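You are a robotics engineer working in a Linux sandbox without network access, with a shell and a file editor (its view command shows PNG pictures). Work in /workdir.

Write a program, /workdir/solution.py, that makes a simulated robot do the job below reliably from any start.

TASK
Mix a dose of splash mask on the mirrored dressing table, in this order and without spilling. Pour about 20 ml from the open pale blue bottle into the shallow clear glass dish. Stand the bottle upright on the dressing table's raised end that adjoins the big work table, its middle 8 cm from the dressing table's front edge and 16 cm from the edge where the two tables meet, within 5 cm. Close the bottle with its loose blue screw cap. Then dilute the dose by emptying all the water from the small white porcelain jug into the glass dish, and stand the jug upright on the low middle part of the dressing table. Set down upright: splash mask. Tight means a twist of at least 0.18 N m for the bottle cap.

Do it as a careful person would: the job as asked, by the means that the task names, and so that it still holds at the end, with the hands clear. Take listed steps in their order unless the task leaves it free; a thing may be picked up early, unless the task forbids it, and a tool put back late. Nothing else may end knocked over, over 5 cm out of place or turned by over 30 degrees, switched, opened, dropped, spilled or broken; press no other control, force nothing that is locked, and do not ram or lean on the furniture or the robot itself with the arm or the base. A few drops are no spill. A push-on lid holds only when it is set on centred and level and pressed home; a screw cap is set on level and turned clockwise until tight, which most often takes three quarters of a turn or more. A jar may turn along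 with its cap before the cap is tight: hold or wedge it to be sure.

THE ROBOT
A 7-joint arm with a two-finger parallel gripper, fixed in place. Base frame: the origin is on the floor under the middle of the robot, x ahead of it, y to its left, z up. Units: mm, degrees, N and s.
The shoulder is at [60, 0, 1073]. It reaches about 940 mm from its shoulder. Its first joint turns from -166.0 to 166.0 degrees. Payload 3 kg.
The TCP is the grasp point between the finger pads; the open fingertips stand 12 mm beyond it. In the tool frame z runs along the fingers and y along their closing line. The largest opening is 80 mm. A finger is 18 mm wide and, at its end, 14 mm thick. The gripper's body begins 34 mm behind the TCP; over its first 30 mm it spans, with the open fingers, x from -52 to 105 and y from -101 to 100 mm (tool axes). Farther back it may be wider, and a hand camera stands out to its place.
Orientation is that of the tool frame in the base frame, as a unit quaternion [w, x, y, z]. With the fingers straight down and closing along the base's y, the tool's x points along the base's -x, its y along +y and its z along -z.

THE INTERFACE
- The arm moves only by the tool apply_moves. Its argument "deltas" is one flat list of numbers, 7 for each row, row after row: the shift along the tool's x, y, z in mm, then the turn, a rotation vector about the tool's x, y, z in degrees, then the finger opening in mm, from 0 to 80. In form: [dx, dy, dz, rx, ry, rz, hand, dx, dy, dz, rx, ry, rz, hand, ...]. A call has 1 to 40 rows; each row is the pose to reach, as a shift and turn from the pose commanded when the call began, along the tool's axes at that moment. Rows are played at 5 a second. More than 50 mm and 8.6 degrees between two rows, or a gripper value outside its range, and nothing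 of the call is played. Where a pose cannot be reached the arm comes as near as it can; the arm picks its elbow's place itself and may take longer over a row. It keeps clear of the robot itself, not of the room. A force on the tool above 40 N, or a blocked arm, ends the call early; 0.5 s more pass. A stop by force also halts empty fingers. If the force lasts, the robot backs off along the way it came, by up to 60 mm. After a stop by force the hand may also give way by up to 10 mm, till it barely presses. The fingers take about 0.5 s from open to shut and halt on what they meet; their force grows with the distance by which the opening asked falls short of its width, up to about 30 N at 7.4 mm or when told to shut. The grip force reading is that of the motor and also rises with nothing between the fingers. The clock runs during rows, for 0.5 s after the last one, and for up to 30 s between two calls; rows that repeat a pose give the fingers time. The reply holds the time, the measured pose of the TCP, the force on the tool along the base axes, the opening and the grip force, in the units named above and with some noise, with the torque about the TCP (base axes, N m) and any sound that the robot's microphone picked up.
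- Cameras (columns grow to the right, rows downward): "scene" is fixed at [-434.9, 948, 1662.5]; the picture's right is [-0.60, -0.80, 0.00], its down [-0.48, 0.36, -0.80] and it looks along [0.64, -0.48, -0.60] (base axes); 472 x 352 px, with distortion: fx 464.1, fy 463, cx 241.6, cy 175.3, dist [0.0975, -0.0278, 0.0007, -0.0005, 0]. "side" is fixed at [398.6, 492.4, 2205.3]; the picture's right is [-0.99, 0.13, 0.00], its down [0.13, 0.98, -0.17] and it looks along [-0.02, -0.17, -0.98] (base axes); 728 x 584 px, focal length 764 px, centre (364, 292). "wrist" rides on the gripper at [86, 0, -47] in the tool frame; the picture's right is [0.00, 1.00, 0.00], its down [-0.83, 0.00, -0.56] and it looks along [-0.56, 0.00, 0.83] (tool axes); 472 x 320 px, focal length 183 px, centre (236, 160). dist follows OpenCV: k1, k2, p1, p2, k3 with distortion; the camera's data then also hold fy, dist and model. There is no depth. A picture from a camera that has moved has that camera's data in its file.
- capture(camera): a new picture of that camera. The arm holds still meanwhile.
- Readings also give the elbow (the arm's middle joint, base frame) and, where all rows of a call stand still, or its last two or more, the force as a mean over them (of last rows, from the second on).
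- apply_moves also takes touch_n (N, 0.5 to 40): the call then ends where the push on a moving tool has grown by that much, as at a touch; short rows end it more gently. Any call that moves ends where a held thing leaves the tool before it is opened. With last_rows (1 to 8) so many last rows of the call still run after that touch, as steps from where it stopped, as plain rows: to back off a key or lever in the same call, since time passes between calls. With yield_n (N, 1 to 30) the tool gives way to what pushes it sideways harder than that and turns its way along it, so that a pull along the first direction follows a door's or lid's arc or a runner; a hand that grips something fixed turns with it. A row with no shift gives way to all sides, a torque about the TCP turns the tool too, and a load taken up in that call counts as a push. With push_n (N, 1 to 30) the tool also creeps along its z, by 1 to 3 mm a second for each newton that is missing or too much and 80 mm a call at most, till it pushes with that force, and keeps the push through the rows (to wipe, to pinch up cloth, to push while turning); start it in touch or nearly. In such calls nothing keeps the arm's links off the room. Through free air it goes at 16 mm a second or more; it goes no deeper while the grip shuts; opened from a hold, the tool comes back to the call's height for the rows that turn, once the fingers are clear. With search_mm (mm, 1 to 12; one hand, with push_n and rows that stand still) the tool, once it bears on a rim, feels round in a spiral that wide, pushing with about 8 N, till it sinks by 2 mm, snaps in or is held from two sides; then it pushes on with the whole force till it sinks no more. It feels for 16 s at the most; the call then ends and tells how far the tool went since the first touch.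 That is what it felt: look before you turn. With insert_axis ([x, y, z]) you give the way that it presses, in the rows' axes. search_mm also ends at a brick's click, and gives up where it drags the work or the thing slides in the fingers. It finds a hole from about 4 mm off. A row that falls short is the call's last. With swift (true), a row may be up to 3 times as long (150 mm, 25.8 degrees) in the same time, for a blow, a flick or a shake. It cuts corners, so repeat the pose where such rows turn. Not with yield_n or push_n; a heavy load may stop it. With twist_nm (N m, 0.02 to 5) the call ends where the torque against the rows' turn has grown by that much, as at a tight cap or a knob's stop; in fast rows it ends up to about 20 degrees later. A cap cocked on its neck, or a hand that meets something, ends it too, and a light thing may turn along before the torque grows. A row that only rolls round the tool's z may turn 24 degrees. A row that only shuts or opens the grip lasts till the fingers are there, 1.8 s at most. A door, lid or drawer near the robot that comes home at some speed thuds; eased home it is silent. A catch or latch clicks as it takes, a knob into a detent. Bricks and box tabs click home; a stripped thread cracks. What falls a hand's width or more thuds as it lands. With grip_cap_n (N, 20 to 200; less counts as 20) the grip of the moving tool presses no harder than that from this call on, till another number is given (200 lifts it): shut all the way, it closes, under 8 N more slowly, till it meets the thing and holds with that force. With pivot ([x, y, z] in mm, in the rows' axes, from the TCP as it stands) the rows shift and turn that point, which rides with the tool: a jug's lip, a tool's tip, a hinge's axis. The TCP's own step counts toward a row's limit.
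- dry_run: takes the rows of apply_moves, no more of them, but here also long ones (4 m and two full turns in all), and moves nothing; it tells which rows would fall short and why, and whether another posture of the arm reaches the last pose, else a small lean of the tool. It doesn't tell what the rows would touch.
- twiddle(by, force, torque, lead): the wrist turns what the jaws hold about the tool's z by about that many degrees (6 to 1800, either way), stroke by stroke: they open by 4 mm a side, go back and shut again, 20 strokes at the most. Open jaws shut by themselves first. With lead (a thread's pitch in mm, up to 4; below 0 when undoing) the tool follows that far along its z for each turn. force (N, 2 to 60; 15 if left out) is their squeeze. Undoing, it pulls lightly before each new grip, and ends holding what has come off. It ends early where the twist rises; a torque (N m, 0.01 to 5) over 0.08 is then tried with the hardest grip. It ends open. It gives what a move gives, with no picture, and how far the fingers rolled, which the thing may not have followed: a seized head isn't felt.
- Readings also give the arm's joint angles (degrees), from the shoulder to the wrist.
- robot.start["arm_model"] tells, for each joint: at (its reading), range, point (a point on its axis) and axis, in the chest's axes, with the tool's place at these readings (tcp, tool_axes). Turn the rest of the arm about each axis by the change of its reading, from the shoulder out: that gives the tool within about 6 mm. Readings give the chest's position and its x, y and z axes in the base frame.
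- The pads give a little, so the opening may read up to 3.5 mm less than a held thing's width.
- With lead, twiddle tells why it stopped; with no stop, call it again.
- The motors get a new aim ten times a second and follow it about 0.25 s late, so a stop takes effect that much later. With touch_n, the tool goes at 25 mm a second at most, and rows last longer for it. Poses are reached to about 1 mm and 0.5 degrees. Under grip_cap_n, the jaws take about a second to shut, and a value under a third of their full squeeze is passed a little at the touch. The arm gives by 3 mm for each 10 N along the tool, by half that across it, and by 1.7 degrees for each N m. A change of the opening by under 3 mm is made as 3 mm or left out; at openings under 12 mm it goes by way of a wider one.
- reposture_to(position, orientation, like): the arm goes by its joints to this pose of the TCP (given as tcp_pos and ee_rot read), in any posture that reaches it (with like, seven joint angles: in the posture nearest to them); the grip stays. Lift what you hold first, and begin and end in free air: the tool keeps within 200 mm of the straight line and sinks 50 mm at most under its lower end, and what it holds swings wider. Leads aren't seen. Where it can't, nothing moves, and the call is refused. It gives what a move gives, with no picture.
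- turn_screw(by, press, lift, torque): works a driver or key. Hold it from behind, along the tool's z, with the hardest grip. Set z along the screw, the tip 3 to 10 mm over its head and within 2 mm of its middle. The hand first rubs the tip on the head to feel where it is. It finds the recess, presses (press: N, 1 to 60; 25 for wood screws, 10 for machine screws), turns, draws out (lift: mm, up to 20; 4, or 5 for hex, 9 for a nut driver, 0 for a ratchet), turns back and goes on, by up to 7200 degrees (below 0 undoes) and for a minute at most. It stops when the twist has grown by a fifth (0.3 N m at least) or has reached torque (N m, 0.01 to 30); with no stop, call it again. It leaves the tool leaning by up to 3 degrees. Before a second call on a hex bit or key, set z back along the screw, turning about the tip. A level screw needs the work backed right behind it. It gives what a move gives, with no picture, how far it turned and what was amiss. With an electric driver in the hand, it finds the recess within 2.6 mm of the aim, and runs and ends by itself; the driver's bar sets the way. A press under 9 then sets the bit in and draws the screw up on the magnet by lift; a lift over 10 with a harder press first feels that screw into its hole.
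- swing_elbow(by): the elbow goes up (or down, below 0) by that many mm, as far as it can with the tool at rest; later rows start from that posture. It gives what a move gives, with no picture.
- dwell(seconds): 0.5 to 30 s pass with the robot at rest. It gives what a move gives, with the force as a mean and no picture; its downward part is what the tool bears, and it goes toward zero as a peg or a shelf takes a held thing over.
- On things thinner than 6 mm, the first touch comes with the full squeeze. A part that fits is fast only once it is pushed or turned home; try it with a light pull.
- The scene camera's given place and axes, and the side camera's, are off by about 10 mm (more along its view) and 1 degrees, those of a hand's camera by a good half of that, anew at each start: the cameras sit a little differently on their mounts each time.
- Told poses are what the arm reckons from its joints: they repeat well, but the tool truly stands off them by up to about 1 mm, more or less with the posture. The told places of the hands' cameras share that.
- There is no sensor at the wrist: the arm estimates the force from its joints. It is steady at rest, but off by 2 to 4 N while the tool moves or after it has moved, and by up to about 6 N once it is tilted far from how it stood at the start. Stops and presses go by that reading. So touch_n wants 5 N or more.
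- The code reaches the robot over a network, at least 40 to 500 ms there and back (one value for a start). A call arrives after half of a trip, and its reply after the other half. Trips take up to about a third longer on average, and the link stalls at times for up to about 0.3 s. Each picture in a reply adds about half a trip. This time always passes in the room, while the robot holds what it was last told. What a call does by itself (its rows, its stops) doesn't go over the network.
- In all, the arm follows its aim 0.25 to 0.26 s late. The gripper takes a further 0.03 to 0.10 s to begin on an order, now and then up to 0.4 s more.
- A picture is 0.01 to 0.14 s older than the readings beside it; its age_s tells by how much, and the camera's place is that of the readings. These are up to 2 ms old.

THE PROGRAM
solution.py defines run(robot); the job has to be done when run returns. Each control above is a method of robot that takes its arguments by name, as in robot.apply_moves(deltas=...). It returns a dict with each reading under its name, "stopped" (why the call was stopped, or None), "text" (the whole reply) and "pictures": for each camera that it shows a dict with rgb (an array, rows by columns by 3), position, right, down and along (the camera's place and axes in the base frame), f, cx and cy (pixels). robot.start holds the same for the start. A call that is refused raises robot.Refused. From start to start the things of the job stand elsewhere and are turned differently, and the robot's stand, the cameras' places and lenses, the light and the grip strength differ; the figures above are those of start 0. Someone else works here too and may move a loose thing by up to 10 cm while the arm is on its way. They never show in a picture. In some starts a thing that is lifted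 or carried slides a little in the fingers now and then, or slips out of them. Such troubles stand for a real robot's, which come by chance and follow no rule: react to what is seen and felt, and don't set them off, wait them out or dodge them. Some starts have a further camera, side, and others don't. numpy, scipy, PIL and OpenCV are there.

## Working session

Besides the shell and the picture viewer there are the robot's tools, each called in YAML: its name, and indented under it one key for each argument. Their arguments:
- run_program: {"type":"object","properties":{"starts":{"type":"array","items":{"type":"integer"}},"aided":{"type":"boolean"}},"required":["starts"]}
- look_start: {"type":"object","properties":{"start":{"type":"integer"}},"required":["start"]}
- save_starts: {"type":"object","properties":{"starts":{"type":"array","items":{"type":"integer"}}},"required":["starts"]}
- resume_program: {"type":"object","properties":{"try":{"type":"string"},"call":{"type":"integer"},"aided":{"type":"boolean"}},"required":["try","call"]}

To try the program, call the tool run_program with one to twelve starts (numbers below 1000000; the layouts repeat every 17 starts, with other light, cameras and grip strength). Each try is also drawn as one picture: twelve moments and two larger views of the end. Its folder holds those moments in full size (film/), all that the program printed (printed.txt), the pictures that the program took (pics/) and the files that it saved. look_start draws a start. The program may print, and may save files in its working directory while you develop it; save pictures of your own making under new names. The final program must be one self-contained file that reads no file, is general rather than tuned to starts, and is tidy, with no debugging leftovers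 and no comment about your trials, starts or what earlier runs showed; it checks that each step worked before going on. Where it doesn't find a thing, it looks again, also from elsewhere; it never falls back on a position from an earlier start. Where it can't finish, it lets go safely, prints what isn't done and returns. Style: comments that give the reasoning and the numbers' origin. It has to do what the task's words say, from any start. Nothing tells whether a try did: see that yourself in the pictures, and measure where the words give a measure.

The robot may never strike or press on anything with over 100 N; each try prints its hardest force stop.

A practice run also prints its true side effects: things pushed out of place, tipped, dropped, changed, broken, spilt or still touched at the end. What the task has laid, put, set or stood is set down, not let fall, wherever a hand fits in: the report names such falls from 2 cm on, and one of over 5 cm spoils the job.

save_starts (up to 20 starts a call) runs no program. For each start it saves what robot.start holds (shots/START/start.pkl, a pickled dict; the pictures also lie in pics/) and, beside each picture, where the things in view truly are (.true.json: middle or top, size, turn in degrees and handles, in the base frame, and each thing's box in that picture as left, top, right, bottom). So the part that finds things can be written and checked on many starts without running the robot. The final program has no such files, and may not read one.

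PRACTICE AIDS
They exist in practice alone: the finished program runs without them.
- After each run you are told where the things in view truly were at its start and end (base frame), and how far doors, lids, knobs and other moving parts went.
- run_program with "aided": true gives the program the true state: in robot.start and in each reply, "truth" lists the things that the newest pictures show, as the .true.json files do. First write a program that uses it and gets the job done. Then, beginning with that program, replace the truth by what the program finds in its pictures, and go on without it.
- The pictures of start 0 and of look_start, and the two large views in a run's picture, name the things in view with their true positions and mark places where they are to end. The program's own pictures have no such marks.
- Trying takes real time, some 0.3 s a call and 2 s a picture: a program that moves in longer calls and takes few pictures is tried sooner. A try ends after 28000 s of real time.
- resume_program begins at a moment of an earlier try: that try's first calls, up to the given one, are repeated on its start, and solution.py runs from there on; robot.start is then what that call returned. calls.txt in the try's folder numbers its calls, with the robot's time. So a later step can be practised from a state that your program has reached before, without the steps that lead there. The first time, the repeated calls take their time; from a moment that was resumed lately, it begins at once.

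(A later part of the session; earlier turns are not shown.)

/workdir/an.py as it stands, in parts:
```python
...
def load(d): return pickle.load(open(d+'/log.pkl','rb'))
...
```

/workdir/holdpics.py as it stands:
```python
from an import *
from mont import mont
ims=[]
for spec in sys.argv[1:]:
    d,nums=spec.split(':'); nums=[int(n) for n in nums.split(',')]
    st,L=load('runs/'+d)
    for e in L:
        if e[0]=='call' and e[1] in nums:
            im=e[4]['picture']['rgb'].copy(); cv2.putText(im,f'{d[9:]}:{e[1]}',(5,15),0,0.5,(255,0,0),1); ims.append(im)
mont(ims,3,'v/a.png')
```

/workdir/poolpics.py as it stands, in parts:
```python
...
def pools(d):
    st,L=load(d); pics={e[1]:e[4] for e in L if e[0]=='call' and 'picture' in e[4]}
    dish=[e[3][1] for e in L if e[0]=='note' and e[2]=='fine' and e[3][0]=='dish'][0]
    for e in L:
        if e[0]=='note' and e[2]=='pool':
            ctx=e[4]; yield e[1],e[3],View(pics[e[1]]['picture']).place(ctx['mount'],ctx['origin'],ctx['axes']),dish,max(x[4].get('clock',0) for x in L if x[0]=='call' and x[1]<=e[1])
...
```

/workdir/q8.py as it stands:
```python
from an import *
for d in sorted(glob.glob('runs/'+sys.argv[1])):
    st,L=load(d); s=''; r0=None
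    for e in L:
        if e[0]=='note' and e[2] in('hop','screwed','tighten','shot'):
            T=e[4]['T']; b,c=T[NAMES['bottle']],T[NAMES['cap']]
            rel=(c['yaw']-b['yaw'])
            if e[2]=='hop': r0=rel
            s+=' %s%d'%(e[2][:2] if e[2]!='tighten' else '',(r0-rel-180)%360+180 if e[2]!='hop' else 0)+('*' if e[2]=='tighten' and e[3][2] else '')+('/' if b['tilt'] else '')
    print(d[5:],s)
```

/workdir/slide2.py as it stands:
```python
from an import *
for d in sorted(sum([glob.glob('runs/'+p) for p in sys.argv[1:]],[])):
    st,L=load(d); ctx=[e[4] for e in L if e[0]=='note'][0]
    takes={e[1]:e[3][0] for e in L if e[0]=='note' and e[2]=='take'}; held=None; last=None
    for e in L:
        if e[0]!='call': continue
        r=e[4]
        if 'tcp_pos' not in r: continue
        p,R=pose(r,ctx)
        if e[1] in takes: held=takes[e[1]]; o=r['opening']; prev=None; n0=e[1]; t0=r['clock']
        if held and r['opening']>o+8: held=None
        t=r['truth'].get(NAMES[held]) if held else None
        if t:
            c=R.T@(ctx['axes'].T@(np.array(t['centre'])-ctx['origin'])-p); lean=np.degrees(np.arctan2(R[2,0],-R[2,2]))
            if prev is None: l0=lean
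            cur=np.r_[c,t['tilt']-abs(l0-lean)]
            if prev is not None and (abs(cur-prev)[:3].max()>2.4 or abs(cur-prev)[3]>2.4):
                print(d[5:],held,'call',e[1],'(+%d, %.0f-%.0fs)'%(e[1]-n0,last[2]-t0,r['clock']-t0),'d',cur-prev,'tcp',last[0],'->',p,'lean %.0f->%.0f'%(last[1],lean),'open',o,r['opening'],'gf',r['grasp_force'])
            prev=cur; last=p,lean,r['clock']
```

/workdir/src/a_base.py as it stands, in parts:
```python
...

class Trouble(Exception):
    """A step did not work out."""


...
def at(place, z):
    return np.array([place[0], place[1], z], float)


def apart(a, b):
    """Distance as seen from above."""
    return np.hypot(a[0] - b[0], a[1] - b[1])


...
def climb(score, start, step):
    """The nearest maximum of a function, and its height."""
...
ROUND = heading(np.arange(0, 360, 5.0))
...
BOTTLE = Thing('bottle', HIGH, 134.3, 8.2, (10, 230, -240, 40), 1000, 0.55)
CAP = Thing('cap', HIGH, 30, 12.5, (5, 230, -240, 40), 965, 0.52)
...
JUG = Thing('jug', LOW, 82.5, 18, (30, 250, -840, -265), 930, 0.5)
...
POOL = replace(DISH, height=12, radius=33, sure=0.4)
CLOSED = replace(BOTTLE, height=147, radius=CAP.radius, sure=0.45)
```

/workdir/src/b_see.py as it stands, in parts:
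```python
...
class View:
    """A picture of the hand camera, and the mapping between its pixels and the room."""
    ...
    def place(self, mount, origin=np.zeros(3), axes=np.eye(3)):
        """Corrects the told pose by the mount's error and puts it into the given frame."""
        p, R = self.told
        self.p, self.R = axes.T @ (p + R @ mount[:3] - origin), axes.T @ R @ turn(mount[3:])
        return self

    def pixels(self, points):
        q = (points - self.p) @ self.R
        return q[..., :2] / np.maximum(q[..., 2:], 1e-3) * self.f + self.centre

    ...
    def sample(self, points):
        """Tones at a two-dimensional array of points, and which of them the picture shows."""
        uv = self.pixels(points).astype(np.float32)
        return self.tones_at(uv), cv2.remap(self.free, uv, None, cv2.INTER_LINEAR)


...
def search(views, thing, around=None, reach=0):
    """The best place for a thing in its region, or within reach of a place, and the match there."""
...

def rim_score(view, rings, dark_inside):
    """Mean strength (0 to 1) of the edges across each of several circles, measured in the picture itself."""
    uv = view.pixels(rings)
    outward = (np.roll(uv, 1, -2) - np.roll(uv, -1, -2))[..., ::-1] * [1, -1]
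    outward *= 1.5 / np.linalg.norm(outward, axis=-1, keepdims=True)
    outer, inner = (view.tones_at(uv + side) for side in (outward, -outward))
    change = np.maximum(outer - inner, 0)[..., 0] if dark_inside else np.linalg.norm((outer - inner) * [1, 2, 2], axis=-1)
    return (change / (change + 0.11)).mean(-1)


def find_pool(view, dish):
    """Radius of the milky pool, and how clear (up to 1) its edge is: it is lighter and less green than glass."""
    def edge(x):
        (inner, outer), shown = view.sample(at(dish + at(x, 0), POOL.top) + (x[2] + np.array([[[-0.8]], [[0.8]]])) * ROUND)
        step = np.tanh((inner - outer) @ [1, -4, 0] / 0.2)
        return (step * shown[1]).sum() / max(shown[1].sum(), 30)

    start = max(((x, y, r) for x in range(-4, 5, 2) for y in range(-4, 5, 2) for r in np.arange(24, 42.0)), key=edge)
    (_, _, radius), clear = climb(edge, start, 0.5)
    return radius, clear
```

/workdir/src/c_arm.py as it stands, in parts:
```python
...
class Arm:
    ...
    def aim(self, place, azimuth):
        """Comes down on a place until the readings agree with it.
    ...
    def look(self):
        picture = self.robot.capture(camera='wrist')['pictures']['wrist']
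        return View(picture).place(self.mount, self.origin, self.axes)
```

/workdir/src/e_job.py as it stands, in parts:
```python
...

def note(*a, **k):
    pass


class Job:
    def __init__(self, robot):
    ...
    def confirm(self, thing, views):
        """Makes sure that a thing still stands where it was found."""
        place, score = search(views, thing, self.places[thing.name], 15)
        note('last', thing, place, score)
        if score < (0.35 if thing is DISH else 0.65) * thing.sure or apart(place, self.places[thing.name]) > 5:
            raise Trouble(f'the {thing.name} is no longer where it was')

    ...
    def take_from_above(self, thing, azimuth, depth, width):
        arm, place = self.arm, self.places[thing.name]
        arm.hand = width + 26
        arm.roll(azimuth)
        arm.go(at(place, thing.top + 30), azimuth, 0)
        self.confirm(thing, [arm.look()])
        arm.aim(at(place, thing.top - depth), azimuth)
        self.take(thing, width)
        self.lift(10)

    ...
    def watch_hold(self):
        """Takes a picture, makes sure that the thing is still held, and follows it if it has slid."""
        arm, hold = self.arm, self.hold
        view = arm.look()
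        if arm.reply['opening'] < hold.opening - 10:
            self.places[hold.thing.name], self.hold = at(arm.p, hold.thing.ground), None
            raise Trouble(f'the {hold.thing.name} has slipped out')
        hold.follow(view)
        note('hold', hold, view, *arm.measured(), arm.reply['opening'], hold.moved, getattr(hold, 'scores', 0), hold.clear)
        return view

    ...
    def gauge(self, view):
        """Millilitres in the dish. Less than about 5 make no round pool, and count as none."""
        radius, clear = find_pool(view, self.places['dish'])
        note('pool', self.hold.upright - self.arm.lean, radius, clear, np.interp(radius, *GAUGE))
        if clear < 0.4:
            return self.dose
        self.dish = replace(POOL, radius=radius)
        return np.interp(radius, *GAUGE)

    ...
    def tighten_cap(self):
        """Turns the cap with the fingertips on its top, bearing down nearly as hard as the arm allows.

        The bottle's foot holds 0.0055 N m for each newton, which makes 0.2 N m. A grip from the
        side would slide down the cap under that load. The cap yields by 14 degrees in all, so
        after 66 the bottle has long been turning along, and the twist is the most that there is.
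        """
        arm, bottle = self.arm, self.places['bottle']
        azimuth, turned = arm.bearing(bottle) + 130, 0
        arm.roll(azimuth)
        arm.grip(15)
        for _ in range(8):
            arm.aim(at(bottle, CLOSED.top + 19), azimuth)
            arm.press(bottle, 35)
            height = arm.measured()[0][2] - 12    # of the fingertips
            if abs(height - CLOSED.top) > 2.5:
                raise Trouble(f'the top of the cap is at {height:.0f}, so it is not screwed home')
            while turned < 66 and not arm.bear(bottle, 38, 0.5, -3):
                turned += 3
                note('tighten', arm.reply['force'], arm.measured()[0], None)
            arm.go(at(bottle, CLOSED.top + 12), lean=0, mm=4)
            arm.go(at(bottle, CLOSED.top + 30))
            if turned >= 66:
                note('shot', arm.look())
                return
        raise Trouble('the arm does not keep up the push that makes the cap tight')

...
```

run_program:
  starts: [16,34,35,36,37,38]
  aided: true

```text
start 16: the program ran to its end; ended at 313 s after 175 calls; force stops 0; side effects: none; picture: runs/033_start16/film.png
truly, at the start (base frame, mm): splash mask bottle middle [281.0, 706.0, 867.0], turned 153.0 degrees; crystal dish middle [358.0, 468.0, 770.0], turned 107.0 degrees; dressing table book end top [247.0, 601.0, 800.0], turned -135.0 degrees; small porcelain jug middle [640.0, 202.0, 795.0], turned -135.0 degrees; dressing table top top [629.0, 375.0, 754.0], turned -135.0 degrees; bottle cap middle [205.0, 629.0, 815.0], turned -135.0 degrees; bamboo stirrer middle [57.0, 707.0, 803.0], turned 48.0 degrees; mask brush middle [10.0, 739.0, 804.0], turned 41.0 degrees
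truly, at the end (base frame, mm): splash mask bottle middle [273.0, 573.0, 867.0], turned 138.0 degrees; crystal dish middle [358.0, 468.0, 770.0], turned 107.0 degrees; dressing table book end top [247.0, 601.0, 800.0], turned -135.0 degrees; small porcelain jug middle [640.0, 202.0, 795.0], turned -135.0 degrees; dressing table top top [629.0, 375.0, 754.0], turned -135.0 degrees; bottle cap middle [205.0, 629.0, 815.0], turned -135.0 degrees; jar lid middle [352.0, 660.0, 829.0], turned -45.0 degrees; jar lid middle [159.0, 781.0, 839.0], turned -45.0 degrees; small glass jar middle [352.0, 660.0, 816.0], turned -45.0 degrees; clay mask jar middle [159.0, 781.0, 821.0], turned -45.0 degrees; bamboo stirrer middle [57.0, 707.0, 803.0], turned 48.0 degrees; dressing table top left drawer middle [290.0, 640.0, 689.0], slid to 0.0 (shut 0.0, open 273.0); mask brush middle [10.0, 739.0, 804.0], turned 41.0 degrees; black hardback book middle [422.0, 761.0, 878.0], turned -135.0 degrees; book cover middle [423.0, 762.0, 886.0], turned to -0.0 degrees (shut 0.0, open 175.0); green hardback book middle [412.0, 770.0, 852.0], turned -135.0 degrees
truly, parts that move: dressing table top right drawer slides from 0 (shut) to 273 (open) mm: 0 at the start, 0 to 0 on the way, 0 at the end; floss case lid turns from 0 (shut) to 115 (open) degrees: -0 at the start, -0 to -0 on the way, -0 at the end; book cover turns from 0 (shut) to 175 (open) degrees: -0 at the start, -0 to -0 on the way, -0 at the end; dressing table top left drawer slides from 0 (shut) to 273 (open) mm: 0 at the start, 0 to 0 on the way, 0 at the end
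poured 20 ml
trouble with putting the cap on: the cap is no longer where it was
trouble with putting the cap on: the cap is no longer where it was
trouble with putting the cap on: the cap is no longer where it was
trouble with putting the cap on: the cap is no longer where it was
not done: putting the cap on, screwing it tight, emptying the jug, standing the jug, the last check

start 34: the program ran to its end; ended at 553 s after 308 calls; force stops 0; side effects: none; picture: runs/033_start34/film.png
truly, at the start (base frame, mm): splash mask bottle middle [354.0, 571.0, 867.0], turned 102.0 degrees; crystal dish middle [334.0, 422.0, 770.0], turned 141.0 degrees; dressing table book end top [212.0, 566.0, 800.0], turned -135.0 degrees; small porcelain jug middle [662.0, 83.0, 795.0], turned 124.0 degrees; dressing table top top [594.0, 340.0, 754.0], turned -135.0 degrees; bottle cap middle [170.0, 594.0, 815.0], turned -135.0 degrees; bamboo stirrer middle [21.0, 672.0, 803.0], turned 48.0 degrees; mask brush middle [-25.0, 703.0, 804.0], turned 41.0 degrees; jar lid middle [124.0, 746.0, 839.0], turned -45.0 degrees; clay mask jar middle [124.0, 746.0, 821.0], turned -45.0 degrees; jar lid middle [316.0, 625.0, 829.0], turned -45.0 degrees; small glass jar middle [316.0, 625.0, 816.0], turned -45.0 degrees
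truly, at the end (base frame, mm): splash mask bottle middle [238.0, 533.0, 867.0], turned -111.0 degrees; crystal dish middle [334.0, 422.0, 770.0], turned 141.0 degrees; dressing table book end top [212.0, 566.0, 800.0], turned -135.0 degrees; small porcelain jug middle [579.0, 186.0, 795.0], turned -36.0 degrees; dressing table top top [594.0, 340.0, 754.0], turned -135.0 degrees; bottle cap middle [238.0, 533.0, 932.0], turned -34.0 degrees; jar lid middle [316.0, 625.0, 829.0], turned -45.0 degrees; small glass jar middle [316.0, 625.0, 816.0], turned -45.0 degrees; book cover middle [387.0, 726.0, 886.0], turned to -0.0 degrees (shut 0.0, open 175.0); black hardback book middle [387.0, 725.0, 878.0], turned -135.0 degrees; green hardback book middle [376.0, 735.0, 852.0], turned -135.0 degrees; jar lid middle [124.0, 746.0, 839.0], turned -45.0 degrees; gold bead bracelet middle [485.0, 588.0, 839.0], turned -95.0 degrees; beige paperback book middle [376.0, 736.0, 825.0], turned -135.0 degrees; clay mask jar middle [124.0, 746.0, 821.0], turned -45.0 degrees; white paperback book middle [371.0, 734.0, 809.0], turned -134.0 degrees
truly, parts that move: dressing table top right drawer slides from 0 (shut) to 273 (open) mm: 0 at the start, 0 to 0 on the way, 0 at the end; dressing table wide drawer slides from 0 (shut) to 257 (open) mm: 0 at the start, 0 to 0 on the way, 0 at the end; floss case lid turns from 0 (shut) to 115 (open) degrees: -0 at the start, -0 to -0 on the way, -0 at the end; book cover turns from 0 (shut) to 175 (open) degrees: -0 at the start, -0 to -0 on the way, -0 at the end; dressing table top left drawer slides from 0 (shut) to 273 (open) mm: 0 at the start, 0 to 0 on the way, 0 at the end; jewelry box top drawer slides from 0 (shut) to 95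 (open) mm: 0 at the start, 0 to 0 on the way, 0 at the end
poured 19 ml
done

start 35: the program ran to its end; ended at 473 s after 311 calls; force stops 0; side effects: none; picture: runs/033_start35/film.png
truly, at the start (base frame, mm): splash mask bottle middle [379.0, 663.0, 867.0], turned -135.0 degrees; crystal dish middle [367.0, 544.0, 770.0], turned -62.0 degrees; dressing table book end top [247.0, 672.0, 800.0], turned -135.0 degrees; small porcelain jug middle [650.0, 233.0, 795.0], turned -114.0 degrees; dressing table top top [629.0, 445.0, 754.0], turned -135.0 degrees; bottle cap middle [205.0, 700.0, 815.0], turned -135.0 degrees; bamboo stirrer middle [57.0, 778.0, 803.0], turned 48.0 degrees; mask brush middle [10.0, 809.0, 804.0], turned 41.0 degrees; jar lid middle [159.0, 852.0, 839.0], turned -45.0 degrees
truly, at the end (base frame, mm): splash mask bottle middle [270.0, 645.0, 867.0], turned 11.0 degrees; crystal dish middle [367.0, 544.0, 770.0], turned -62.0 degrees; dressing table book end top [247.0, 672.0, 800.0], turned -135.0 degrees; small porcelain jug middle [615.0, 297.0, 795.0], turned -36.0 degrees; dressing table top top [629.0, 445.0, 754.0], turned -135.0 degrees; bottle cap middle [270.0, 645.0, 932.0], turned -33.0 degrees; jar lid middle [352.0, 731.0, 829.0], turned -45.0 degrees; small glass jar middle [352.0, 731.0, 816.0], turned -45.0 degrees; book cover middle [423.0, 832.0, 886.0], turned to -0.0 degrees (shut 0.0, open 175.0); black hardback book middle [422.0, 831.0, 878.0], turned -135.0 degrees; green hardback book middle [412.0, 841.0, 852.0], turned -135.0 degrees; jar lid middle [159.0, 852.0, 839.0], turned -45.0 degrees; gold bead bracelet middle [520.0, 694.0, 839.0], turned -95.0 degrees;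 beige paperback book middle [412.0, 842.0, 825.0], turned -136.0 degrees; clay mask jar middle [159.0, 852.0, 821.0], turned -45.0 degrees; white paperback book middle [406.0, 840.0, 809.0], turned -134.0 degrees
truly, parts that move: dressing table top right drawer slides from 0 (shut) to 273 (open) mm: 0 at the start, 0 to 0 on the way, 0 at the end; dressing table wide drawer slides from 0 (shut) to 257 (open) mm: 0 at the start, 0 to 0 on the way, 0 at the end; floss case lid turns from 0 (shut) to 115 (open) degrees: -0 at the start, -0 to -0 on the way, -0 at the end; book cover turns from 0 (shut) to 175 (open) degrees: -0 at the start, -0 to -0 on the way, -0 at the end; dressing table top left drawer slides from 0 (shut) to 273 (open) mm: 0 at the start, 0 to 0 on the way, 0 at the end; jewelry box top drawer slides from 0 (shut) to 95 (open) mm: 0 at the start, 0 to 0 on the way, 0 at the end
poured 20 ml
done

start 36: the program ran to its end; ended at 470 s after 312 calls; force stops 0; side effects: none; picture: runs/033_start36/film.png
truly, at the start (base frame, mm): splash mask bottle middle [286.0, 683.0, 867.0], turned -105.0 degrees; crystal dish middle [318.0, 530.0, 770.0], turned -135.0 degrees; dressing table book end top [177.0, 672.0, 800.0], turned -135.0 degrees; small porcelain jug middle [623.0, 188.0, 795.0], turned 161.0 degrees; dressing table top top [559.0, 446.0, 754.0], turned -135.0 degrees; torn-off sachet strip middle [545.0, 384.0, 754.0], its own corners [[564.0, 432.0, 754.0], [502.0, 345.0, 754.0], [517.0, 327.0, 754.0], [589.0, 429.0, 754.0]], 100% lying open; torn mask sachet middle [435.0, 442.0, 758.0], its own corners [[530.0, 446.0, 757.0], [445.0, 537.0, 757.0], [342.0, 440.0, 760.0], [426.0, 349.0, 759.0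]], 100% lying open; used backing paper middle [454.0, 457.0, 763.0], its own corners [[380.0, 441.0, 764.0], [389.0, 453.0, 764.0], [483.0, 412.0, 765.0], [474.0, 400.0, 761.0]], 58% lying open; flower stopper middle [548.0, 571.0, 851.0], turned -83.0 degrees
truly, at the end (base frame, mm): splash mask bottle middle [200.0, 644.0, 867.0], turned 43.0 degrees; crystal dish middle [318.0, 530.0, 770.0], turned -135.0 degrees; dressing table book end top [177.0, 672.0, 800.0], turned -135.0 degrees; small porcelain jug middle [546.0, 296.0, 795.0], turned -35.0 degrees; dressing table top top [559.0, 446.0, 754.0], turned -135.0 degrees; bottle cap middle [200.0, 644.0, 932.0], turned -32.0 degrees; jar lid middle [281.0, 731.0, 829.0], turned -45.0 degrees; small glass jar middle [281.0, 731.0, 816.0], turned -45.0 degrees; book cover middle [352.0, 832.0, 886.0], turned to -0.0 degrees (shut 0.0, open 175.0); black hardback book middle [351.0, 832.0, 878.0], turned -135.0 degrees; green hardback book middle [341.0, 841.0, 852.0], turned -135.0 degrees; jar lid middle [88.0, 852.0, 839.0], turned -45.0 degrees; gold bead bracelet middle [450.0, 694.0, 839.0], turned -95.0 degrees; beige paperback book middle [341.0, 842.0, 825.0], turned -135.0 degrees; clay mask jar middle [88.0, 852.0, 821.0], turned -45.0 degrees; white paperback book middle [335.0, 840.0, 809.0], turned -134.0 degrees
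truly, parts that move: dressing table top right drawer slides from 0 (shut) to 273 (open) mm: 0 at the start, 0 to 0 on the way, 0 at the end; floss case lid turns from 0 (shut) to 115 (open) degrees: -0 at the start, -0 to -0 on the way, -0 at the end; book cover turns from 0 (shut) to 175 (open) degrees: -0 at the start, -0 to -0 on the way, -0 at the end; dressing table top left drawer slides from 0 (shut) to 273 (open) mm: 0 at the start, 0 to 0 on the way, 0 at the end; jewelry box top drawer slides from 0 (shut) to 95 (open) mm: 0 at the start, 0 to 0 on the way, 0 at the end; dressing table wide drawer slides from 0 (shut) to 257 (open) mm: 0 at the start, 0 to 0 on the way, 0 at the end; dressing table second right drawer slides from 0 (shut) to 273 (open) mm: 0 at the start, 0 to 0 on the way, 0 at the end
poured 19 ml
done

start 37: the program ran to its end; ended at 462 s after 302 calls; force stops 0; side effects: none; picture: runs/033_start37/film.png
truly, at the start (base frame, mm): splash mask bottle middle [385.0, 591.0, 867.0], turned 107.0 degrees; crystal dish middle [402.0, 466.0, 770.0], turned 38.0 degrees; dressing table book end top [247.0, 601.0, 800.0], turned -135.0 degrees; small porcelain jug middle [728.0, 123.0, 795.0], turned 52.0 degrees; dressing table top top [629.0, 375.0, 754.0], turned -135.0 degrees
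truly, at the end (base frame, mm): splash mask bottle middle [272.0, 574.0, 867.0], turned -103.0 degrees; crystal dish middle [402.0, 466.0, 770.0], turned 38.0 degrees; dressing table book end top [247.0, 601.0, 800.0], turned -135.0 degrees; small porcelain jug middle [616.0, 224.0, 795.0], turned -33.0 degrees; dressing table top top [629.0, 375.0, 754.0], turned -135.0 degrees; bottle cap middle [272.0, 574.0, 932.0], turned -33.0 degrees; jar lid middle [352.0, 660.0, 829.0], turned -45.0 degrees; small glass jar middle [352.0, 660.0, 816.0], turned -45.0 degrees; book cover middle [423.0, 762.0, 886.0], turned to -0.0 degrees (shut 0.0, open 175.0); black hardback book middle [422.0, 761.0, 878.0], turned -135.0 degrees; green hardback book middle [412.0, 770.0, 852.0], turned -135.0 degrees; jar lid middle [159.0, 781.0, 839.0], turned -45.0 degrees; gold bead bracelet middle [520.0, 624.0, 839.0], turned -95.0 degrees; beige paperback book middle [412.0, 771.0, 825.0], turned -136.0 degrees; clay mask jar middle [159.0, 781.0, 821.0], turned -45.0 degrees; white paperback book middle [406.0, 769.0, 809.0], turned -134.0 degrees
truly, parts that move: dressing table top right drawer slides from 0 (shut) to 273 (open) mm: 0 at the start, 0 to 0 on the way, 0 at the end; dressing table wide drawer slides from 0 (shut) to 257 (open) mm: 0 at the start, 0 to 0 on the way, 0 at the end; floss case lid turns from 0 (shut) to 115 (open) degrees: -0 at the start, -0 to -0 on the way, -0 at the end; book cover turns from 0 (shut) to 175 (open) degrees: -0 at the start, -0 to -0 on the way, -0 at the end; dressing table top left drawer slides from 0 (shut) to 273 (open) mm: 0 at the start, 0 to 0 on the way, 0 at the end; jewelry box top drawer slides from 0 (shut) to 95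 (open) mm: 0 at the start, 0 to 0 on the way, 0 at the end; dressing table second right drawer slides from 0 (shut) to 273 (open) mm: 0 at the start, 0 to 0 on the way, 0 at the end
poured 21 ml
done

start 38: the program ran to its end; ended at 526 s after 373 calls; force stops 4, the hardest at 40 N; side effects: none; picture: runs/033_start38/film.png
truly, at the start (base frame, mm): splash mask bottle middle [735.0, 230.0, 867.0], turned -150.0 degrees; crystal dish middle [632.0, 94.0, 770.0], turned -158.0 degrees; dressing table book end top [650.0, 300.0, 800.0], turned 180.0 degrees; small porcelain jug middle [629.0, -320.0, 795.0], turned -108.0 degrees; dressing table top top [760.0, -130.0, 754.0], turned 180.0 degrees
truly, at the end (base frame, mm): splash mask bottle middle [646.0, 260.0, 867.0], turned -9.0 degrees; crystal dish middle [632.0, 94.0, 770.0], turned -158.0 degrees; dressing table book end top [650.0, 300.0, 800.0], turned 180.0 degrees; small porcelain jug middle [642.0, -230.0, 795.0], turned -81.0 degrees; dressing table top top [760.0, -130.0, 754.0], turned 180.0 degrees; bottle cap middle [646.0, 260.0, 932.0], turned -86.0 degrees; jar lid middle [766.0, 268.0, 829.0], turned -90.0 degrees; small glass jar middle [766.0, 268.0, 816.0], turned -90.0 degrees; book cover middle [888.0, 289.0, 886.0], turned to -0.0 degrees (shut 0.0, open 175.0); black hardback book middle [886.0, 289.0, 878.0], turned 180.0 degrees; green hardback book middle [886.0, 303.0, 852.0], turned -180.0 degrees; jar lid middle [715.0, 490.0, 839.0], turned -90.0 degrees; gold bead bracelet middle [859.0, 123.0, 839.0], turned -140.0 degrees; beige paperback book middle [887.0, 304.0, 825.0], turned 179.0 degrees; clay mask jar middle [715.0, 490.0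, 821.0], turned -90.0 degrees; white paperback book middle [882.0, 306.0, 809.0], turned -179.0 degrees
truly, parts that move: dressing table top right drawer slides from 0 (shut) to 273 (open) mm: 0 at the start, 0 to 0 on the way, 0 at the end; floss case lid turns from 0 (shut) to 115 (open) degrees: -0 at the start, -0 to -0 on the way, -0 at the end; book cover turns from 0 (shut) to 175 (open) degrees: -0 at the start, -0 to -0 on the way, -0 at the end; dressing table top left drawer slides from 0 (shut) to 273 (open) mm: 0 at the start, 0 to 0 on the way, 0 at the end; jewelry box top drawer slides from 0 (shut) to 95 (open) mm: 0 at the start, 0 to 0 on the way, 0 at the end; dressing table wide drawer slides from 0 (shut) to 257 (open) mm: 0 at the start, 0 to 0 on the way, 0 at the end
poured 22 ml
done
```

```bash
cd /workdir && python an.py '033_start16' close fine last trouble | tail -14; python an.py '033_*' last | awk '/^==/{printf "\n%s",$2; next}{printf " | %s %s", $4, $NF}'; echo; python - <<'E'
from an import *
for d in sorted(glob.glob('runs/033*')):
    st,L=load(d); c=[e for e in L if e[0]=='call' and 'picture' in e[4]][-1]; 
    r=[e for e in L if e[0]=='call' and 'tcp_pos' in e[4] and e[1]<c[1]][-1][4]
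    w,*x=r['ee_rot']; R=Rotation.from_quat(x+[w]).as_matrix(); P=c[4]['picture']
    print(d,R.T@(np.array(P['position'])-r['tcp_pos']),(R.T@np.array(P['along'])).round(2).tolist(),P['f'],P['rgb'].shape,[e for e in L if e[0]=='note'][-1][4]['mount'])
E
```

```text
130 245s last cap [ 67.4 -58. ] err [-4.9 14.3] score 0.21
130 245s trouble the cap is no longer where it was
140 259s close cap [ 73. -72.] err [0.7 0.3] score 0.84
140 259s fine cap [ 72.6 -72. ] err [0.3 0.3] score 0.84
144 266s last cap [ 69.6 -56. ] err [-2.7 16.3] score 0.22
144 266s trouble the cap is no longer where it was
154 279s close cap [ 73. -72.] err [0.7 0.3] score 0.85
154 279s fine cap [ 72.5 -72.2] err [0.2 0.1] score 0.85
158 286s last cap [ 67.5 -60.2] err [-4.8 12.1] score 0.20
158 286s trouble the cap is no longer where it was
168 300s close cap [ 73.  -71.2] err [0.7 1.1] score 0.84
168 300s fine cap [ 72.7 -71.5] err [0.4 0.8] score 0.84
172 307s last cap [ 66.7 -56.5] err [-5.6 15.8] score 0.22
172 307s trouble the cap is no longer where it was

runs/033_start16 | bottle 0.84 | bottle 0.83 | dish 0.12 | cap 0.21 | cap 0.22 | cap 0.20 | cap 0.22
runs/033_start34 | bottle 0.81 | bottle 0.86 | dish 0.12 | cap 0.74 | jug 0.60 | jug 0.78 | jug 0.83 | dish 0.86
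runs/033_start35 | bottle 0.87 | bottle 0.86 | dish 0.15 | cap 0.52 | jug 0.54 | jug 0.87 | jug 0.83 | dish 0.77
runs/033_start36 | bottle 0.81 | bottle 0.82 | dish 0.09 | cap 0.77 | jug 0.82 | jug 0.86 | jug 0.76 | dish 0.78
runs/033_start37 | bottle 0.86 | bottle 0.86 | dish 0.09 | cap 0.74 | jug 0.55 | jug 0.81 | jug 0.77 | dish 0.77
runs/033_start38 | bottle 0.83 | bottle 0.85 | dish 0.06 | cap 0.58 | jug 0.48 | jug 0.86 | jug 0.80 | dish 0.80
runs/033_start16 [ 85.4   0.9 -48.4] [-0.56, 0.0, 0.83] 183.2 (320, 472, 3) [ 1.4 -6.6 16.6  0.4  0.3 -0.3]
runs/033_start34 [ 83.4   0.  -46.5] [-0.56, -0.0, 0.83] 183.2 (320, 472, 3) [ -2.2  -1.9 -16.1   0.   -0.3  -0.4]
runs/033_start35 [ 86.8  -0.9 -48. ] [-0.56, 0.0, 0.83] 183.2 (320, 472, 3) [-2.1  1.4  6.2  0.5 -0.4 -0.5]
runs/033_start36 [ 86.6   0.5 -47.9] [-0.56, -0.0, 0.83] 183.2 (320, 472, 3) [  3.9   5.2 -10.2   0.1   0.2  -0.1]
runs/033_start37 [ 86.7  -0.7 -48. ] [-0.56, -0.0, 0.83] 183.2 (320, 472, 3) [ 6.2 -0.4 -7.8  0.  -0.2  0.1]
runs/033_start38 [ 85.2   0.5 -48.1] [-0.56, 0.0, 0.83] 183.2 (320, 472, 3) [ 5.7  1.3  8.3  0.   0.4 -0.1]
```

```bash
cd /workdir && python - <<'E'
from an import *
for d in sorted(glob.glob('runs/033*')+glob.glob('runs/032*')):
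    st,L=load(d); calls={e[1]:e[4] for e in L if e[0]=='call'}; s=d[5:]; fine={}
    for e in L:
        if e[0]=='note' and e[2]=='fine': fine[e[3][0]]=e[3][1]
        if e[0]=='note' and e[2]=='last' and e[3][0]!='dish':
            th={'bottle':BOTTLE,'jug':JUG,'cap':CAP}[e[3][0]]; ctx=e[4]
            v=View(calls[e[1]]['picture']).place(ctx['mount'],ctx['origin'],ctx['axes']); v.free[:]=1
            p,sc=search([v],th,fine[th.name],15)
            s+=' | %s %.2f>%.2f %.1f row %d'%(th.name,e[3][2],sc,apart(p,fine[th.name]),v.pixels(at(p,th.top))[1])
    print(s)
E
python an.py '033*' pool trouble stop | cut -c1-150; python q8.py '033*'; python slide2.py '033*' | cut -c1-200
```

```text
032_start1 | bottle 0.79>0.79 1.4 row 103 | bottle 0.85>0.85 2.2 row 128 | cap 0.50>0.74 1.4 row 206 | jug 0.58>0.85 2.0 row 204 | jug 0.82>0.82 1.4 row 129 | jug 0.74>0.74 1.4 row 155
032_start14 | bottle 0.86>0.86 1.0 row 97 | bottle 0.83>0.83 2.2 row 123 | cap 0.76>0.82 1.4 row 200 | jug 0.63>0.87 1.4 row 200 | jug 0.82>0.82 1.0 row 122 | jug 0.77>0.77 1.4 row 149
032_start15 | bottle 0.79>0.79 0.0 row 102 | bottle 0.81>0.81 1.0 row 131 | cap 0.41>0.73 2.0 row 210 | jug 0.50>0.77 2.2 row 208 | jug 0.88>0.88 1.0 row 125 | jug 0.79>0.79 1.4 row 155
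032_start16 | bottle 0.88>0.88 2.0 row 103 | bottle 0.80>0.80 2.0 row 135
033_start16 | bottle 0.84>0.84 3.0 row 105 | bottle 0.83>0.83 2.0 row 138 | cap 0.21>0.80 0.0 row 225 | cap 0.22>0.80 0.0 row 225 | cap 0.20>0.81 1.0 row 226 | cap 0.22>0.83 1.0 row 227
033_start34 | bottle 0.81>0.81 0.0 row 109 | bottle 0.86>0.86 1.0 row 135 | cap 0.74>0.79 2.2 row 202 | jug 0.60>0.87 1.4 row 202 | jug 0.78>0.78 1.4 row 131 | jug 0.83>0.83 1.0 row 156
033_start35 | bottle 0.87>0.87 1.0 row 98 | bottle 0.86>0.86 1.4 row 124 | cap 0.52>0.80 0.0 row 206 | jug 0.54>0.85 1.4 row 205 | jug 0.87>0.87 2.2 row 123 | jug 0.83>0.83 2.2 row 151
033_start36 | bottle 0.81>0.81 4.1 row 97 | bottle 0.82>0.82 4.1 row 119 | cap 0.77>0.77 1.0 row 190 | jug 0.82>0.82 2.8 row 190 | jug 0.86>0.86 3.2 row 121 | jug 0.76>0.76 2.0 row 145
033_start37 | bottle 0.86>0.86 3.1 row 104 | bottle 0.86>0.86 2.2 row 130 | cap 0.74>0.86 0.0 row 202 | jug 0.55>0.85 2.2 row 205 | jug 0.81>0.81 1.4 row 128 | jug 0.77>0.77 1.4 row 153
033_start38 | bottle 0.83>0.83 2.2 row 92 | bottle 0.85>0.85 1.4 row 116 | cap 0.58>0.86 2.2 row 205 | jug 0.48>0.80 1.4 row 208 | jug 0.86>0.86 1.0 row 122 | jug 0.80>0.80 1.0 row 150
== runs/033_start16
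78 151s pool 76.00 37.73 0.25 36.36
84 162s pool 77.50 26.61 0.64 6.05
90 173s pool 79.00 28.12 0.67 8.50
96 184s pool 80.50 31.18 0.66 14.36
102 194s pool 81.33 33.10 0.64 19.73
130 245s trouble the cap is no longer where it was
144 266s trouble the cap is no longer where it was
158 286s trouble the cap is no longer where it was
172 307s trouble the cap is no longer where it was
== runs/033_start34
62 126s pool 76.00 37.21 0.23 34.22
68 137s pool 77.50 32.61 0.27 18.34
74 148s pool 79.00 37.92 0.24 37.16
80 159s pool 80.50 27.28 0.72 6.99
86 171s pool 82.00 30.26 0.70 12.33
92 182s pool 83.23 32.07 0.66 16.84
98 192s pool 83.57 32.80 0.65 18.89
282 502s pool 78.00 39.96 0.79 45.66
== runs/033_start35
62 109s pool 76.00 36.88 0.29 32.81
68 119s pool 77.50 35.54 0.28 27.25
74 128s pool 79.00 38.12 0.32 37.99
80 138s pool 80.50 23.52 0.42 3.00
86 147s pool 82.00 29.46 0.56 10.90
92 157s pool 83.50 31.87 0.57 16.30
98 166s pool 83.94 33.35 0.60 20.43
283 427s pool 78.00 40.14 0.77 46.41
== runs/033_start36
64 109s pool 76.00 36.72 0.23 32.17
70 118s pool 77.50 36.67 0.23 31.94
76 128s pool 79.00 26.89 0.76 6.37
82 137s pool 80.50 29.91 0.67 11.71
88 147s pool 81.86 32.05 0.62 16.78
94 156s pool 82.20 32.89 0.66 19.12
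286 428s pool 78.00 39.87 0.72 45.29
== runs/033_start37
62 109s pool 76.00 37.93 0.27 37.22
68 118s pool 77.50 33.67 0.38 21.32
74 128s pool 79.00 27.13 0.77 6.73
80 138s pool 80.50 29.82 0.71 11.54
86 147s pool 81.89 32.30 0.71 17.48
92 156s pool 82.10 33.67 0.69 21.30
276 419s pool 78.00 40.11 0.76 46.28
== runs/033_start38
62 105s pool 76.00 24.79 0.16 3.92
68 115s pool 77.50 26.87 0.20 6.35
74 124s pool 79.00 38.85 0.23 41.05
80 133s pool 80.50 39.97 0.21 45.71
86 142s pool 82.00 27.64 0.71 7.65
92 152s pool 83.50 30.80 0.62 13.30
98 161s pool 84.54 32.33 0.58 17.57
104 169s pool 84.73 33.84 0.54 21.79
191 STOP stopped in row 1: the force on the tool passed its limit at 40 N (the readings are from after the stop); the commanded pose is now the measur
211 STOP stopped in row 1: the force on the tool passed its limit at 40 N (the readings are from after the stop); the commanded pose is now the measur
229 STOP stopped in row 1: the force on the tool passed its limit at 40 N (the readings are from after the stop); the commanded pose is now the measur
249 STOP stopped in row 1: the force on the tool passed its limit at 40 N (the readings are from after the stop); the commanded pose is now the measur
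345 481s pool 78.00 40.62 0.62 48.44
033_start16 
033_start34  ho0 sc239 sc337 339 342 345 347 349 349 349 349 349 350 351 351 351 352 351 351 351 351 351 351 351 351 sh351
033_start35  ho0 sc239 sc337 339 342 344 347 349 350 350 350 350 350 351 350 351 350 351 351 351 351 351 351 351 351 sh351
033_start36  ho0 sc231 sc336 339 342 344 347 349 350 349 350 350 350 350 351 350 351 350 351 351 351 351 351 352 351 sh351
033_start37  ho0 sc237 sc336 339 342 345 347 349 350 349 350 350 350 351 351 350 351 351 351 351 351 351 351 351 351 sh350
033_start38  ho0 sc236 sc338 340 343 346 348 350 350 350 351 351 351 350 350 350 351 351 351 350 351 350 351 351 351 sh351
033_start35 cap call 136 (+4, 2-5s) d [-0.5  0.   3.2  0. ] tcp [ 72.7 -73.5 829.1] -> [ 71.7 -72.3 990.3] lean -0->-0 open 24.9 24.9 gf 31.2
033_start35 jug call 286 (+32, 49-52s) d [-0.9  0.2 -0.2 -3.7] tcp [  90.1 -372.2  875. ] -> [ 115.8 -519.1  868.8] lean 41->81 open 27.4 27.2 gf 31.6
```

```bash
cd /workdir && python - <<'E'
from an import *
for d in ['runs/033_start38','runs/033_start37']:
    st,L=load(d); on=False; s=''
    for e in L:
        if e[0]=='note' and e[2]=='screwed': on=True; s=''
        if e[0]=='note' and e[2]=='shot': break
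        if on and e[0]=='call' and 'force' in e[4]:
            f=np.array(e[4]['force'])
            if f[2]>25 or e[4]['stopped']: s+=' %d:%.0f,%.0f,%.1f'%(e[1],*f)+('STOP\n' if e[4]['stopped'] else '')
    print(d,s)
E
cat poolpics.py | head -30; python holdpics.py 033_start37:62,68,74 033_start35:74,80,86
```

```text
runs/033_start38  185:-0,-1,29.3 186:-0,-1,32.5 187:1,-1,33.9 188:1,-0,34.7 189:1,1,36.3 190:1,-1,36.2 191:1,-1,2.6STOP
 203:-0,-2,27.5 204:-0,-1,32.0 205:1,-0,33.8 206:0,-0,35.6 207:1,0,35.3 208:1,0,36.3 209:2,-0,36.8 210:1,0,36.8 211:-0,0,1.4STOP
 222:-2,-1,30.6 223:-0,-0,33.0 224:1,-0,33.7 225:2,0,33.0 226:1,-0,34.1 227:1,-1,36.0 228:2,-0,35.5 229:-0,0,3.6STOP
 241:-1,-1,28.8 242:0,-0,32.9 243:0,-1,34.8 244:0,1,34.2 245:1,0,36.6 246:0,-0,34.5 247:0,-0,36.1 248:1,0,38.0 249:1,0,2.6STOP
 261:1,-0,28.4 262:1,-1,32.1 263:1,-0,33.7 264:1,1,36.1
runs/033_start37  171:1,-1,32.0 172:-0,-2,33.5 173:0,-1,33.1 174:1,-0,34.7 175:-0,-2,36.4 176:1,-1,35.8 177:-0,-2,38.9 178:-0,0,36.7 179:0,-1,38.7 180:-1,0,38.2 181:0,0,37.7 182:-0,1,37.2 183:2,1,38.4 184:0,-1,37.9 185:-1,-0,37.8 186:-1,-1,37.4 187:-1,1,37.2 188:1,1,37.4 189:-1,-1,36.8 190:0,2,37.3 191:-0,1,37.1 192:-2,-0,37.0 193:-2,0,38.4 194:-2,2,37.2
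from an import *
from mont import mont
def pools(d):
    st,L=load(d); pics={e[1]:e[4] for e in L if e[0]=='call' and 'picture' in e[4]}
    dish=[e[3][1] for e in L if e[0]=='note' and e[2]=='fine' and e[3][0]=='dish'][0]
    for e in L:
        if e[0]=='note' and e[2]=='pool':
            ctx=e[4]; yield e[1],e[3],View(pics[e[1]]['picture']).place(ctx['mount'],ctx['origin'],ctx['axes']),dish,max(x[4].get('clock',0) for x in L if x[0]=='call' and x[1]<=e[1])
if __name__=='__main__':
    ims=[]
    for d in sorted(glob.glob('runs/'+sys.argv[1])):
        for n,a,v,dish,t in list(pools(d))[-int(sys.argv[2]):]:
            im=cv2.resize(v.rgb[0:200,146:326],None,fx=1.4,fy=1.4,interpolation=cv2.INTER_CUBIC); cv2.putText(im,'%.1f %.1f %.2f %.1fs'%(*a[:3],t),(5,270),0,.55,(255,0,0),2); ims.append(im)
    mont(ims,6,'v/a.png')
```

View /workdir/v/a.png

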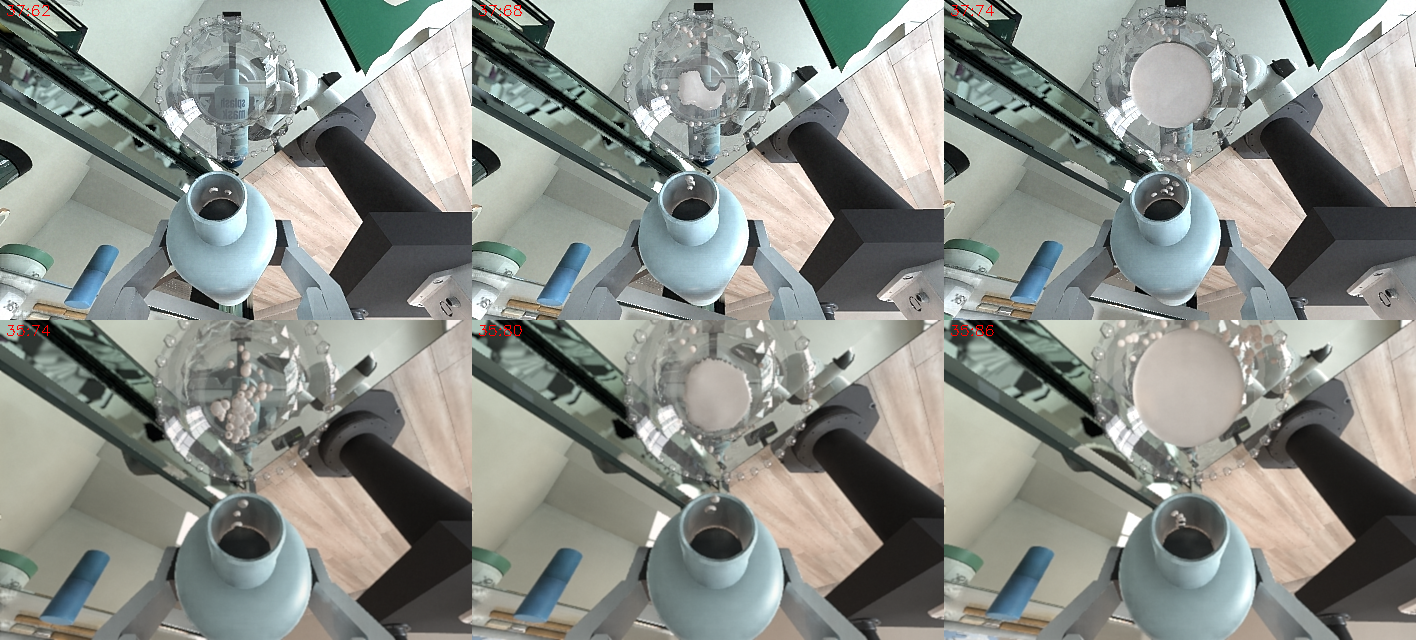

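```bash
cd /workdir && cat > p10.py <<'E'
from poolpics import *
rows=[]
for d in sorted(sum([glob.glob('runs/'+p) for p in sys.argv[1:]],[])):
    for n,a,v,dish,t in pools(d):
        r=a[1]
        tones,shown=v.sample(at(dish,POOL.top)+np.linspace(0.55,0.85,6)[:,None,None]*r*ROUND)
        uv=v.pixels(at(dish,POOL.top)+np.linspace(0.55,0.85,6)[:,None,None]*r*ROUND)
        t=tones[shown>0.5]
        rough=np.percentile(t[:,0],85)-np.percentile(t[:,0],15)
        rough2=np.abs(np.diff(tones[...,0],axis=1))[shown[:,1:]>0.5].mean()
        rows.append((a[2],r,rough,rough2,d[5:],n,a[0]))
rows.sort()
for r in rows:
    if 0.27<r[0]<0.6 or (r[0]>=0.6 and r[3]>0.012) or (r[0]<=0.27 and r[3]<0.04): print('%.2f r %.1f spread %.3f rough %.4f %s %d %.1f'%r)
print(len(rows))
E
python p10.py '031*' '032*' '033*'
```

```text
Traceback (most recent call last):
  File "/workdir/p10.py", line 9, in <module>
    rough=np.percentile(t[:,0],85)-np.percentile(t[:,0],15)
          ~~~~~~~~~~~~~^^^^^^^^^^^
IndexError: index -1 is out of bounds for axis 0 with size 0
```

```bash
cd /workdir && sed -i 's/        t=tones\[shown>0.5\]/        t=tones[shown>0.5]\n        if not len(t): continue/' p10.py && python p10.py '031*' '032*' '033*'
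```

```text
0.28 r 35.5 spread 0.462 rough 0.0969 033_start35 68 77.5
0.29 r 36.9 spread 0.443 rough 0.1006 033_start35 62 76.0
0.30 r 24.6 spread 0.317 rough 0.0279 032_start14 68 77.5
0.31 r 33.6 spread 0.419 rough 0.1080 032_start15 70 77.5
0.32 r 38.1 spread 0.408 rough 0.1126 033_start35 74 79.0
0.35 r 36.2 spread 0.363 rough 0.1004 032_start1 74 79.0
0.38 r 33.7 spread 0.256 rough 0.0896 033_start37 68 77.5
0.42 r 23.5 spread 0.244 rough 0.0240 033_start35 80 80.5
0.48 r 38.8 spread 0.234 rough 0.0204 031_start3 310 65.0
0.52 r 33.5 spread 0.101 rough 0.0076 031_start14 82 84.6
0.54 r 33.8 spread 0.062 rough 0.0091 033_start38 104 84.7
0.55 r 32.5 spread 0.099 rough 0.0076 031_start14 76 84.5
0.55 r 41.3 spread 0.080 rough 0.0082 032_start14 276 80.5
0.56 r 29.5 spread 0.077 rough 0.0051 033_start35 86 82.0
0.57 r 29.8 spread 0.087 rough 0.0061 031_start14 70 83.0
0.57 r 31.9 spread 0.078 rough 0.0054 033_start35 92 83.5
0.58 r 32.3 spread 0.064 rough 0.0084 033_start38 98 84.5
0.59 r 30.8 spread 0.088 rough 0.0055 031_start3 113 86.0
76
```

```bash
cd /workdir && python - <<'E'
p='src/b_see.py'; s=open(p).read()
old=s[s.index("def find_pool"):]
new='''def find_pool(view, dish):
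    """Radius of the milky pool, or None. It is lighter and less green than the glass, and even all over."""
    def edge(x):
        (inner, outer), shown = view.sample(at(dish + at(x, 0), POOL.top) + (x[2] + np.array([[[-0.8]], [[0.8]]])) * ROUND)
        step = np.tanh((inner - outer) @ [1, -4, 0] / 0.2)
        return (step * shown[1]).sum() / max(shown[1].sum(), 30)

    start = max(((x, y, r) for x in range(-4, 5, 2) for y in range(-4, 5, 2) for r in np.arange(24, 42.0)), key=edge)
    (x, y, radius), clear = climb(edge, start, 0.5)
    tones, shown = view.sample(at(dish + [x, y, 0], POOL.top) + np.linspace(0.55, 0.85, 6)[:, None, None] * radius * ROUND)
    # From one sample to the next the brightness changes by 1 % in the liquid, and by 10 % in cut glass.
    rough = np.average(abs(np.diff(tones[..., 0])), weights=shown[:, 1:] + 1e-6)
    note('pool', radius, clear, rough)
    return radius if clear > 0.35 and rough < 0.03 else None
'''
s=s.replace(old,new).replace("\n\n\n\n\ndef rim_score","\n\n\ndef rim_score")
open(p,'w').write(s)
p='src/a_base.py'; s=open(p).read()
s=s.replace("class Trouble(","def note(*a, **k):\n    pass\n\n\nclass Trouble(")
open(p,'w').write(s)
p='src/e_job.py'; s=open(p).read()
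s=s.replace("def note(*a, **k):\n    pass\n\n\n","")
old=s[s.index("        radius, clear = find_pool"):s.index("        self.dish = replace")]
s=s.replace(old,'''        radius = find_pool(view, self.places['dish'])
        if radius is None:
            return self.dose
''')
s=s.replace("self.places[thing.name], 15)","self.places[thing.name], 20)").replace("self.places[thing.name]) > 5:","self.places[thing.name]) > 8:")
s=s.replace('''        self.confirm(thing, [arm.look()])
        arm.aim(''','''        view = arm.look()
        view.free[:] = 1    # from so near, it shows between the fingers
        self.confirm(thing, [view])
        arm.aim(''')
s=s.replace("        for _ in range(8):\n            arm.aim(at(bottle, CLOSED","        for _ in range(12):    # the arm backs off whenever the push passes 40 N\n            arm.aim(at(bottle, CLOSED")
open(p,'w').write(s)
p='poolpics.py'; s=open(p).read()
open(p,'w').write(s)
E
./mk.sh z_dev.py; cat above.py; python above.py '033*'
```

```text
from an import *
from mont import mont
ims=[]
for d in sorted(glob.glob('runs/'+sys.argv[1])):
    st,L=load(d)
    es=[e for e in L if e[0]=='note' and e[2]=='fine' and e[3][0]=='dish' and e[3][2]>.3]
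    if not es: continue
    e=es[-1]
    ns=[x[1] for x in L if x[0]=='call' and 'picture' in x[4] and x[1]<=e[1]][-3:]
    for v in views_of(L,ns,e[4]):
        c=e[3][1]; g=np.arange(-95,95,float(sys.argv[2]) if len(sys.argv)>2 else .45)
        uv=v.pixels(plane(c[0]+g,c[1]+g,LOW+1)).astype(np.float32)
        im=cv2.remap(v.rgb,uv,None,cv2.INTER_CUBIC); cv2.putText(im,d[9:],(5,16),0,.55,(255,0,0),2); ims.append(im)
mont(ims,3 if len(ims)<10 else 6,'v/a.png')
```

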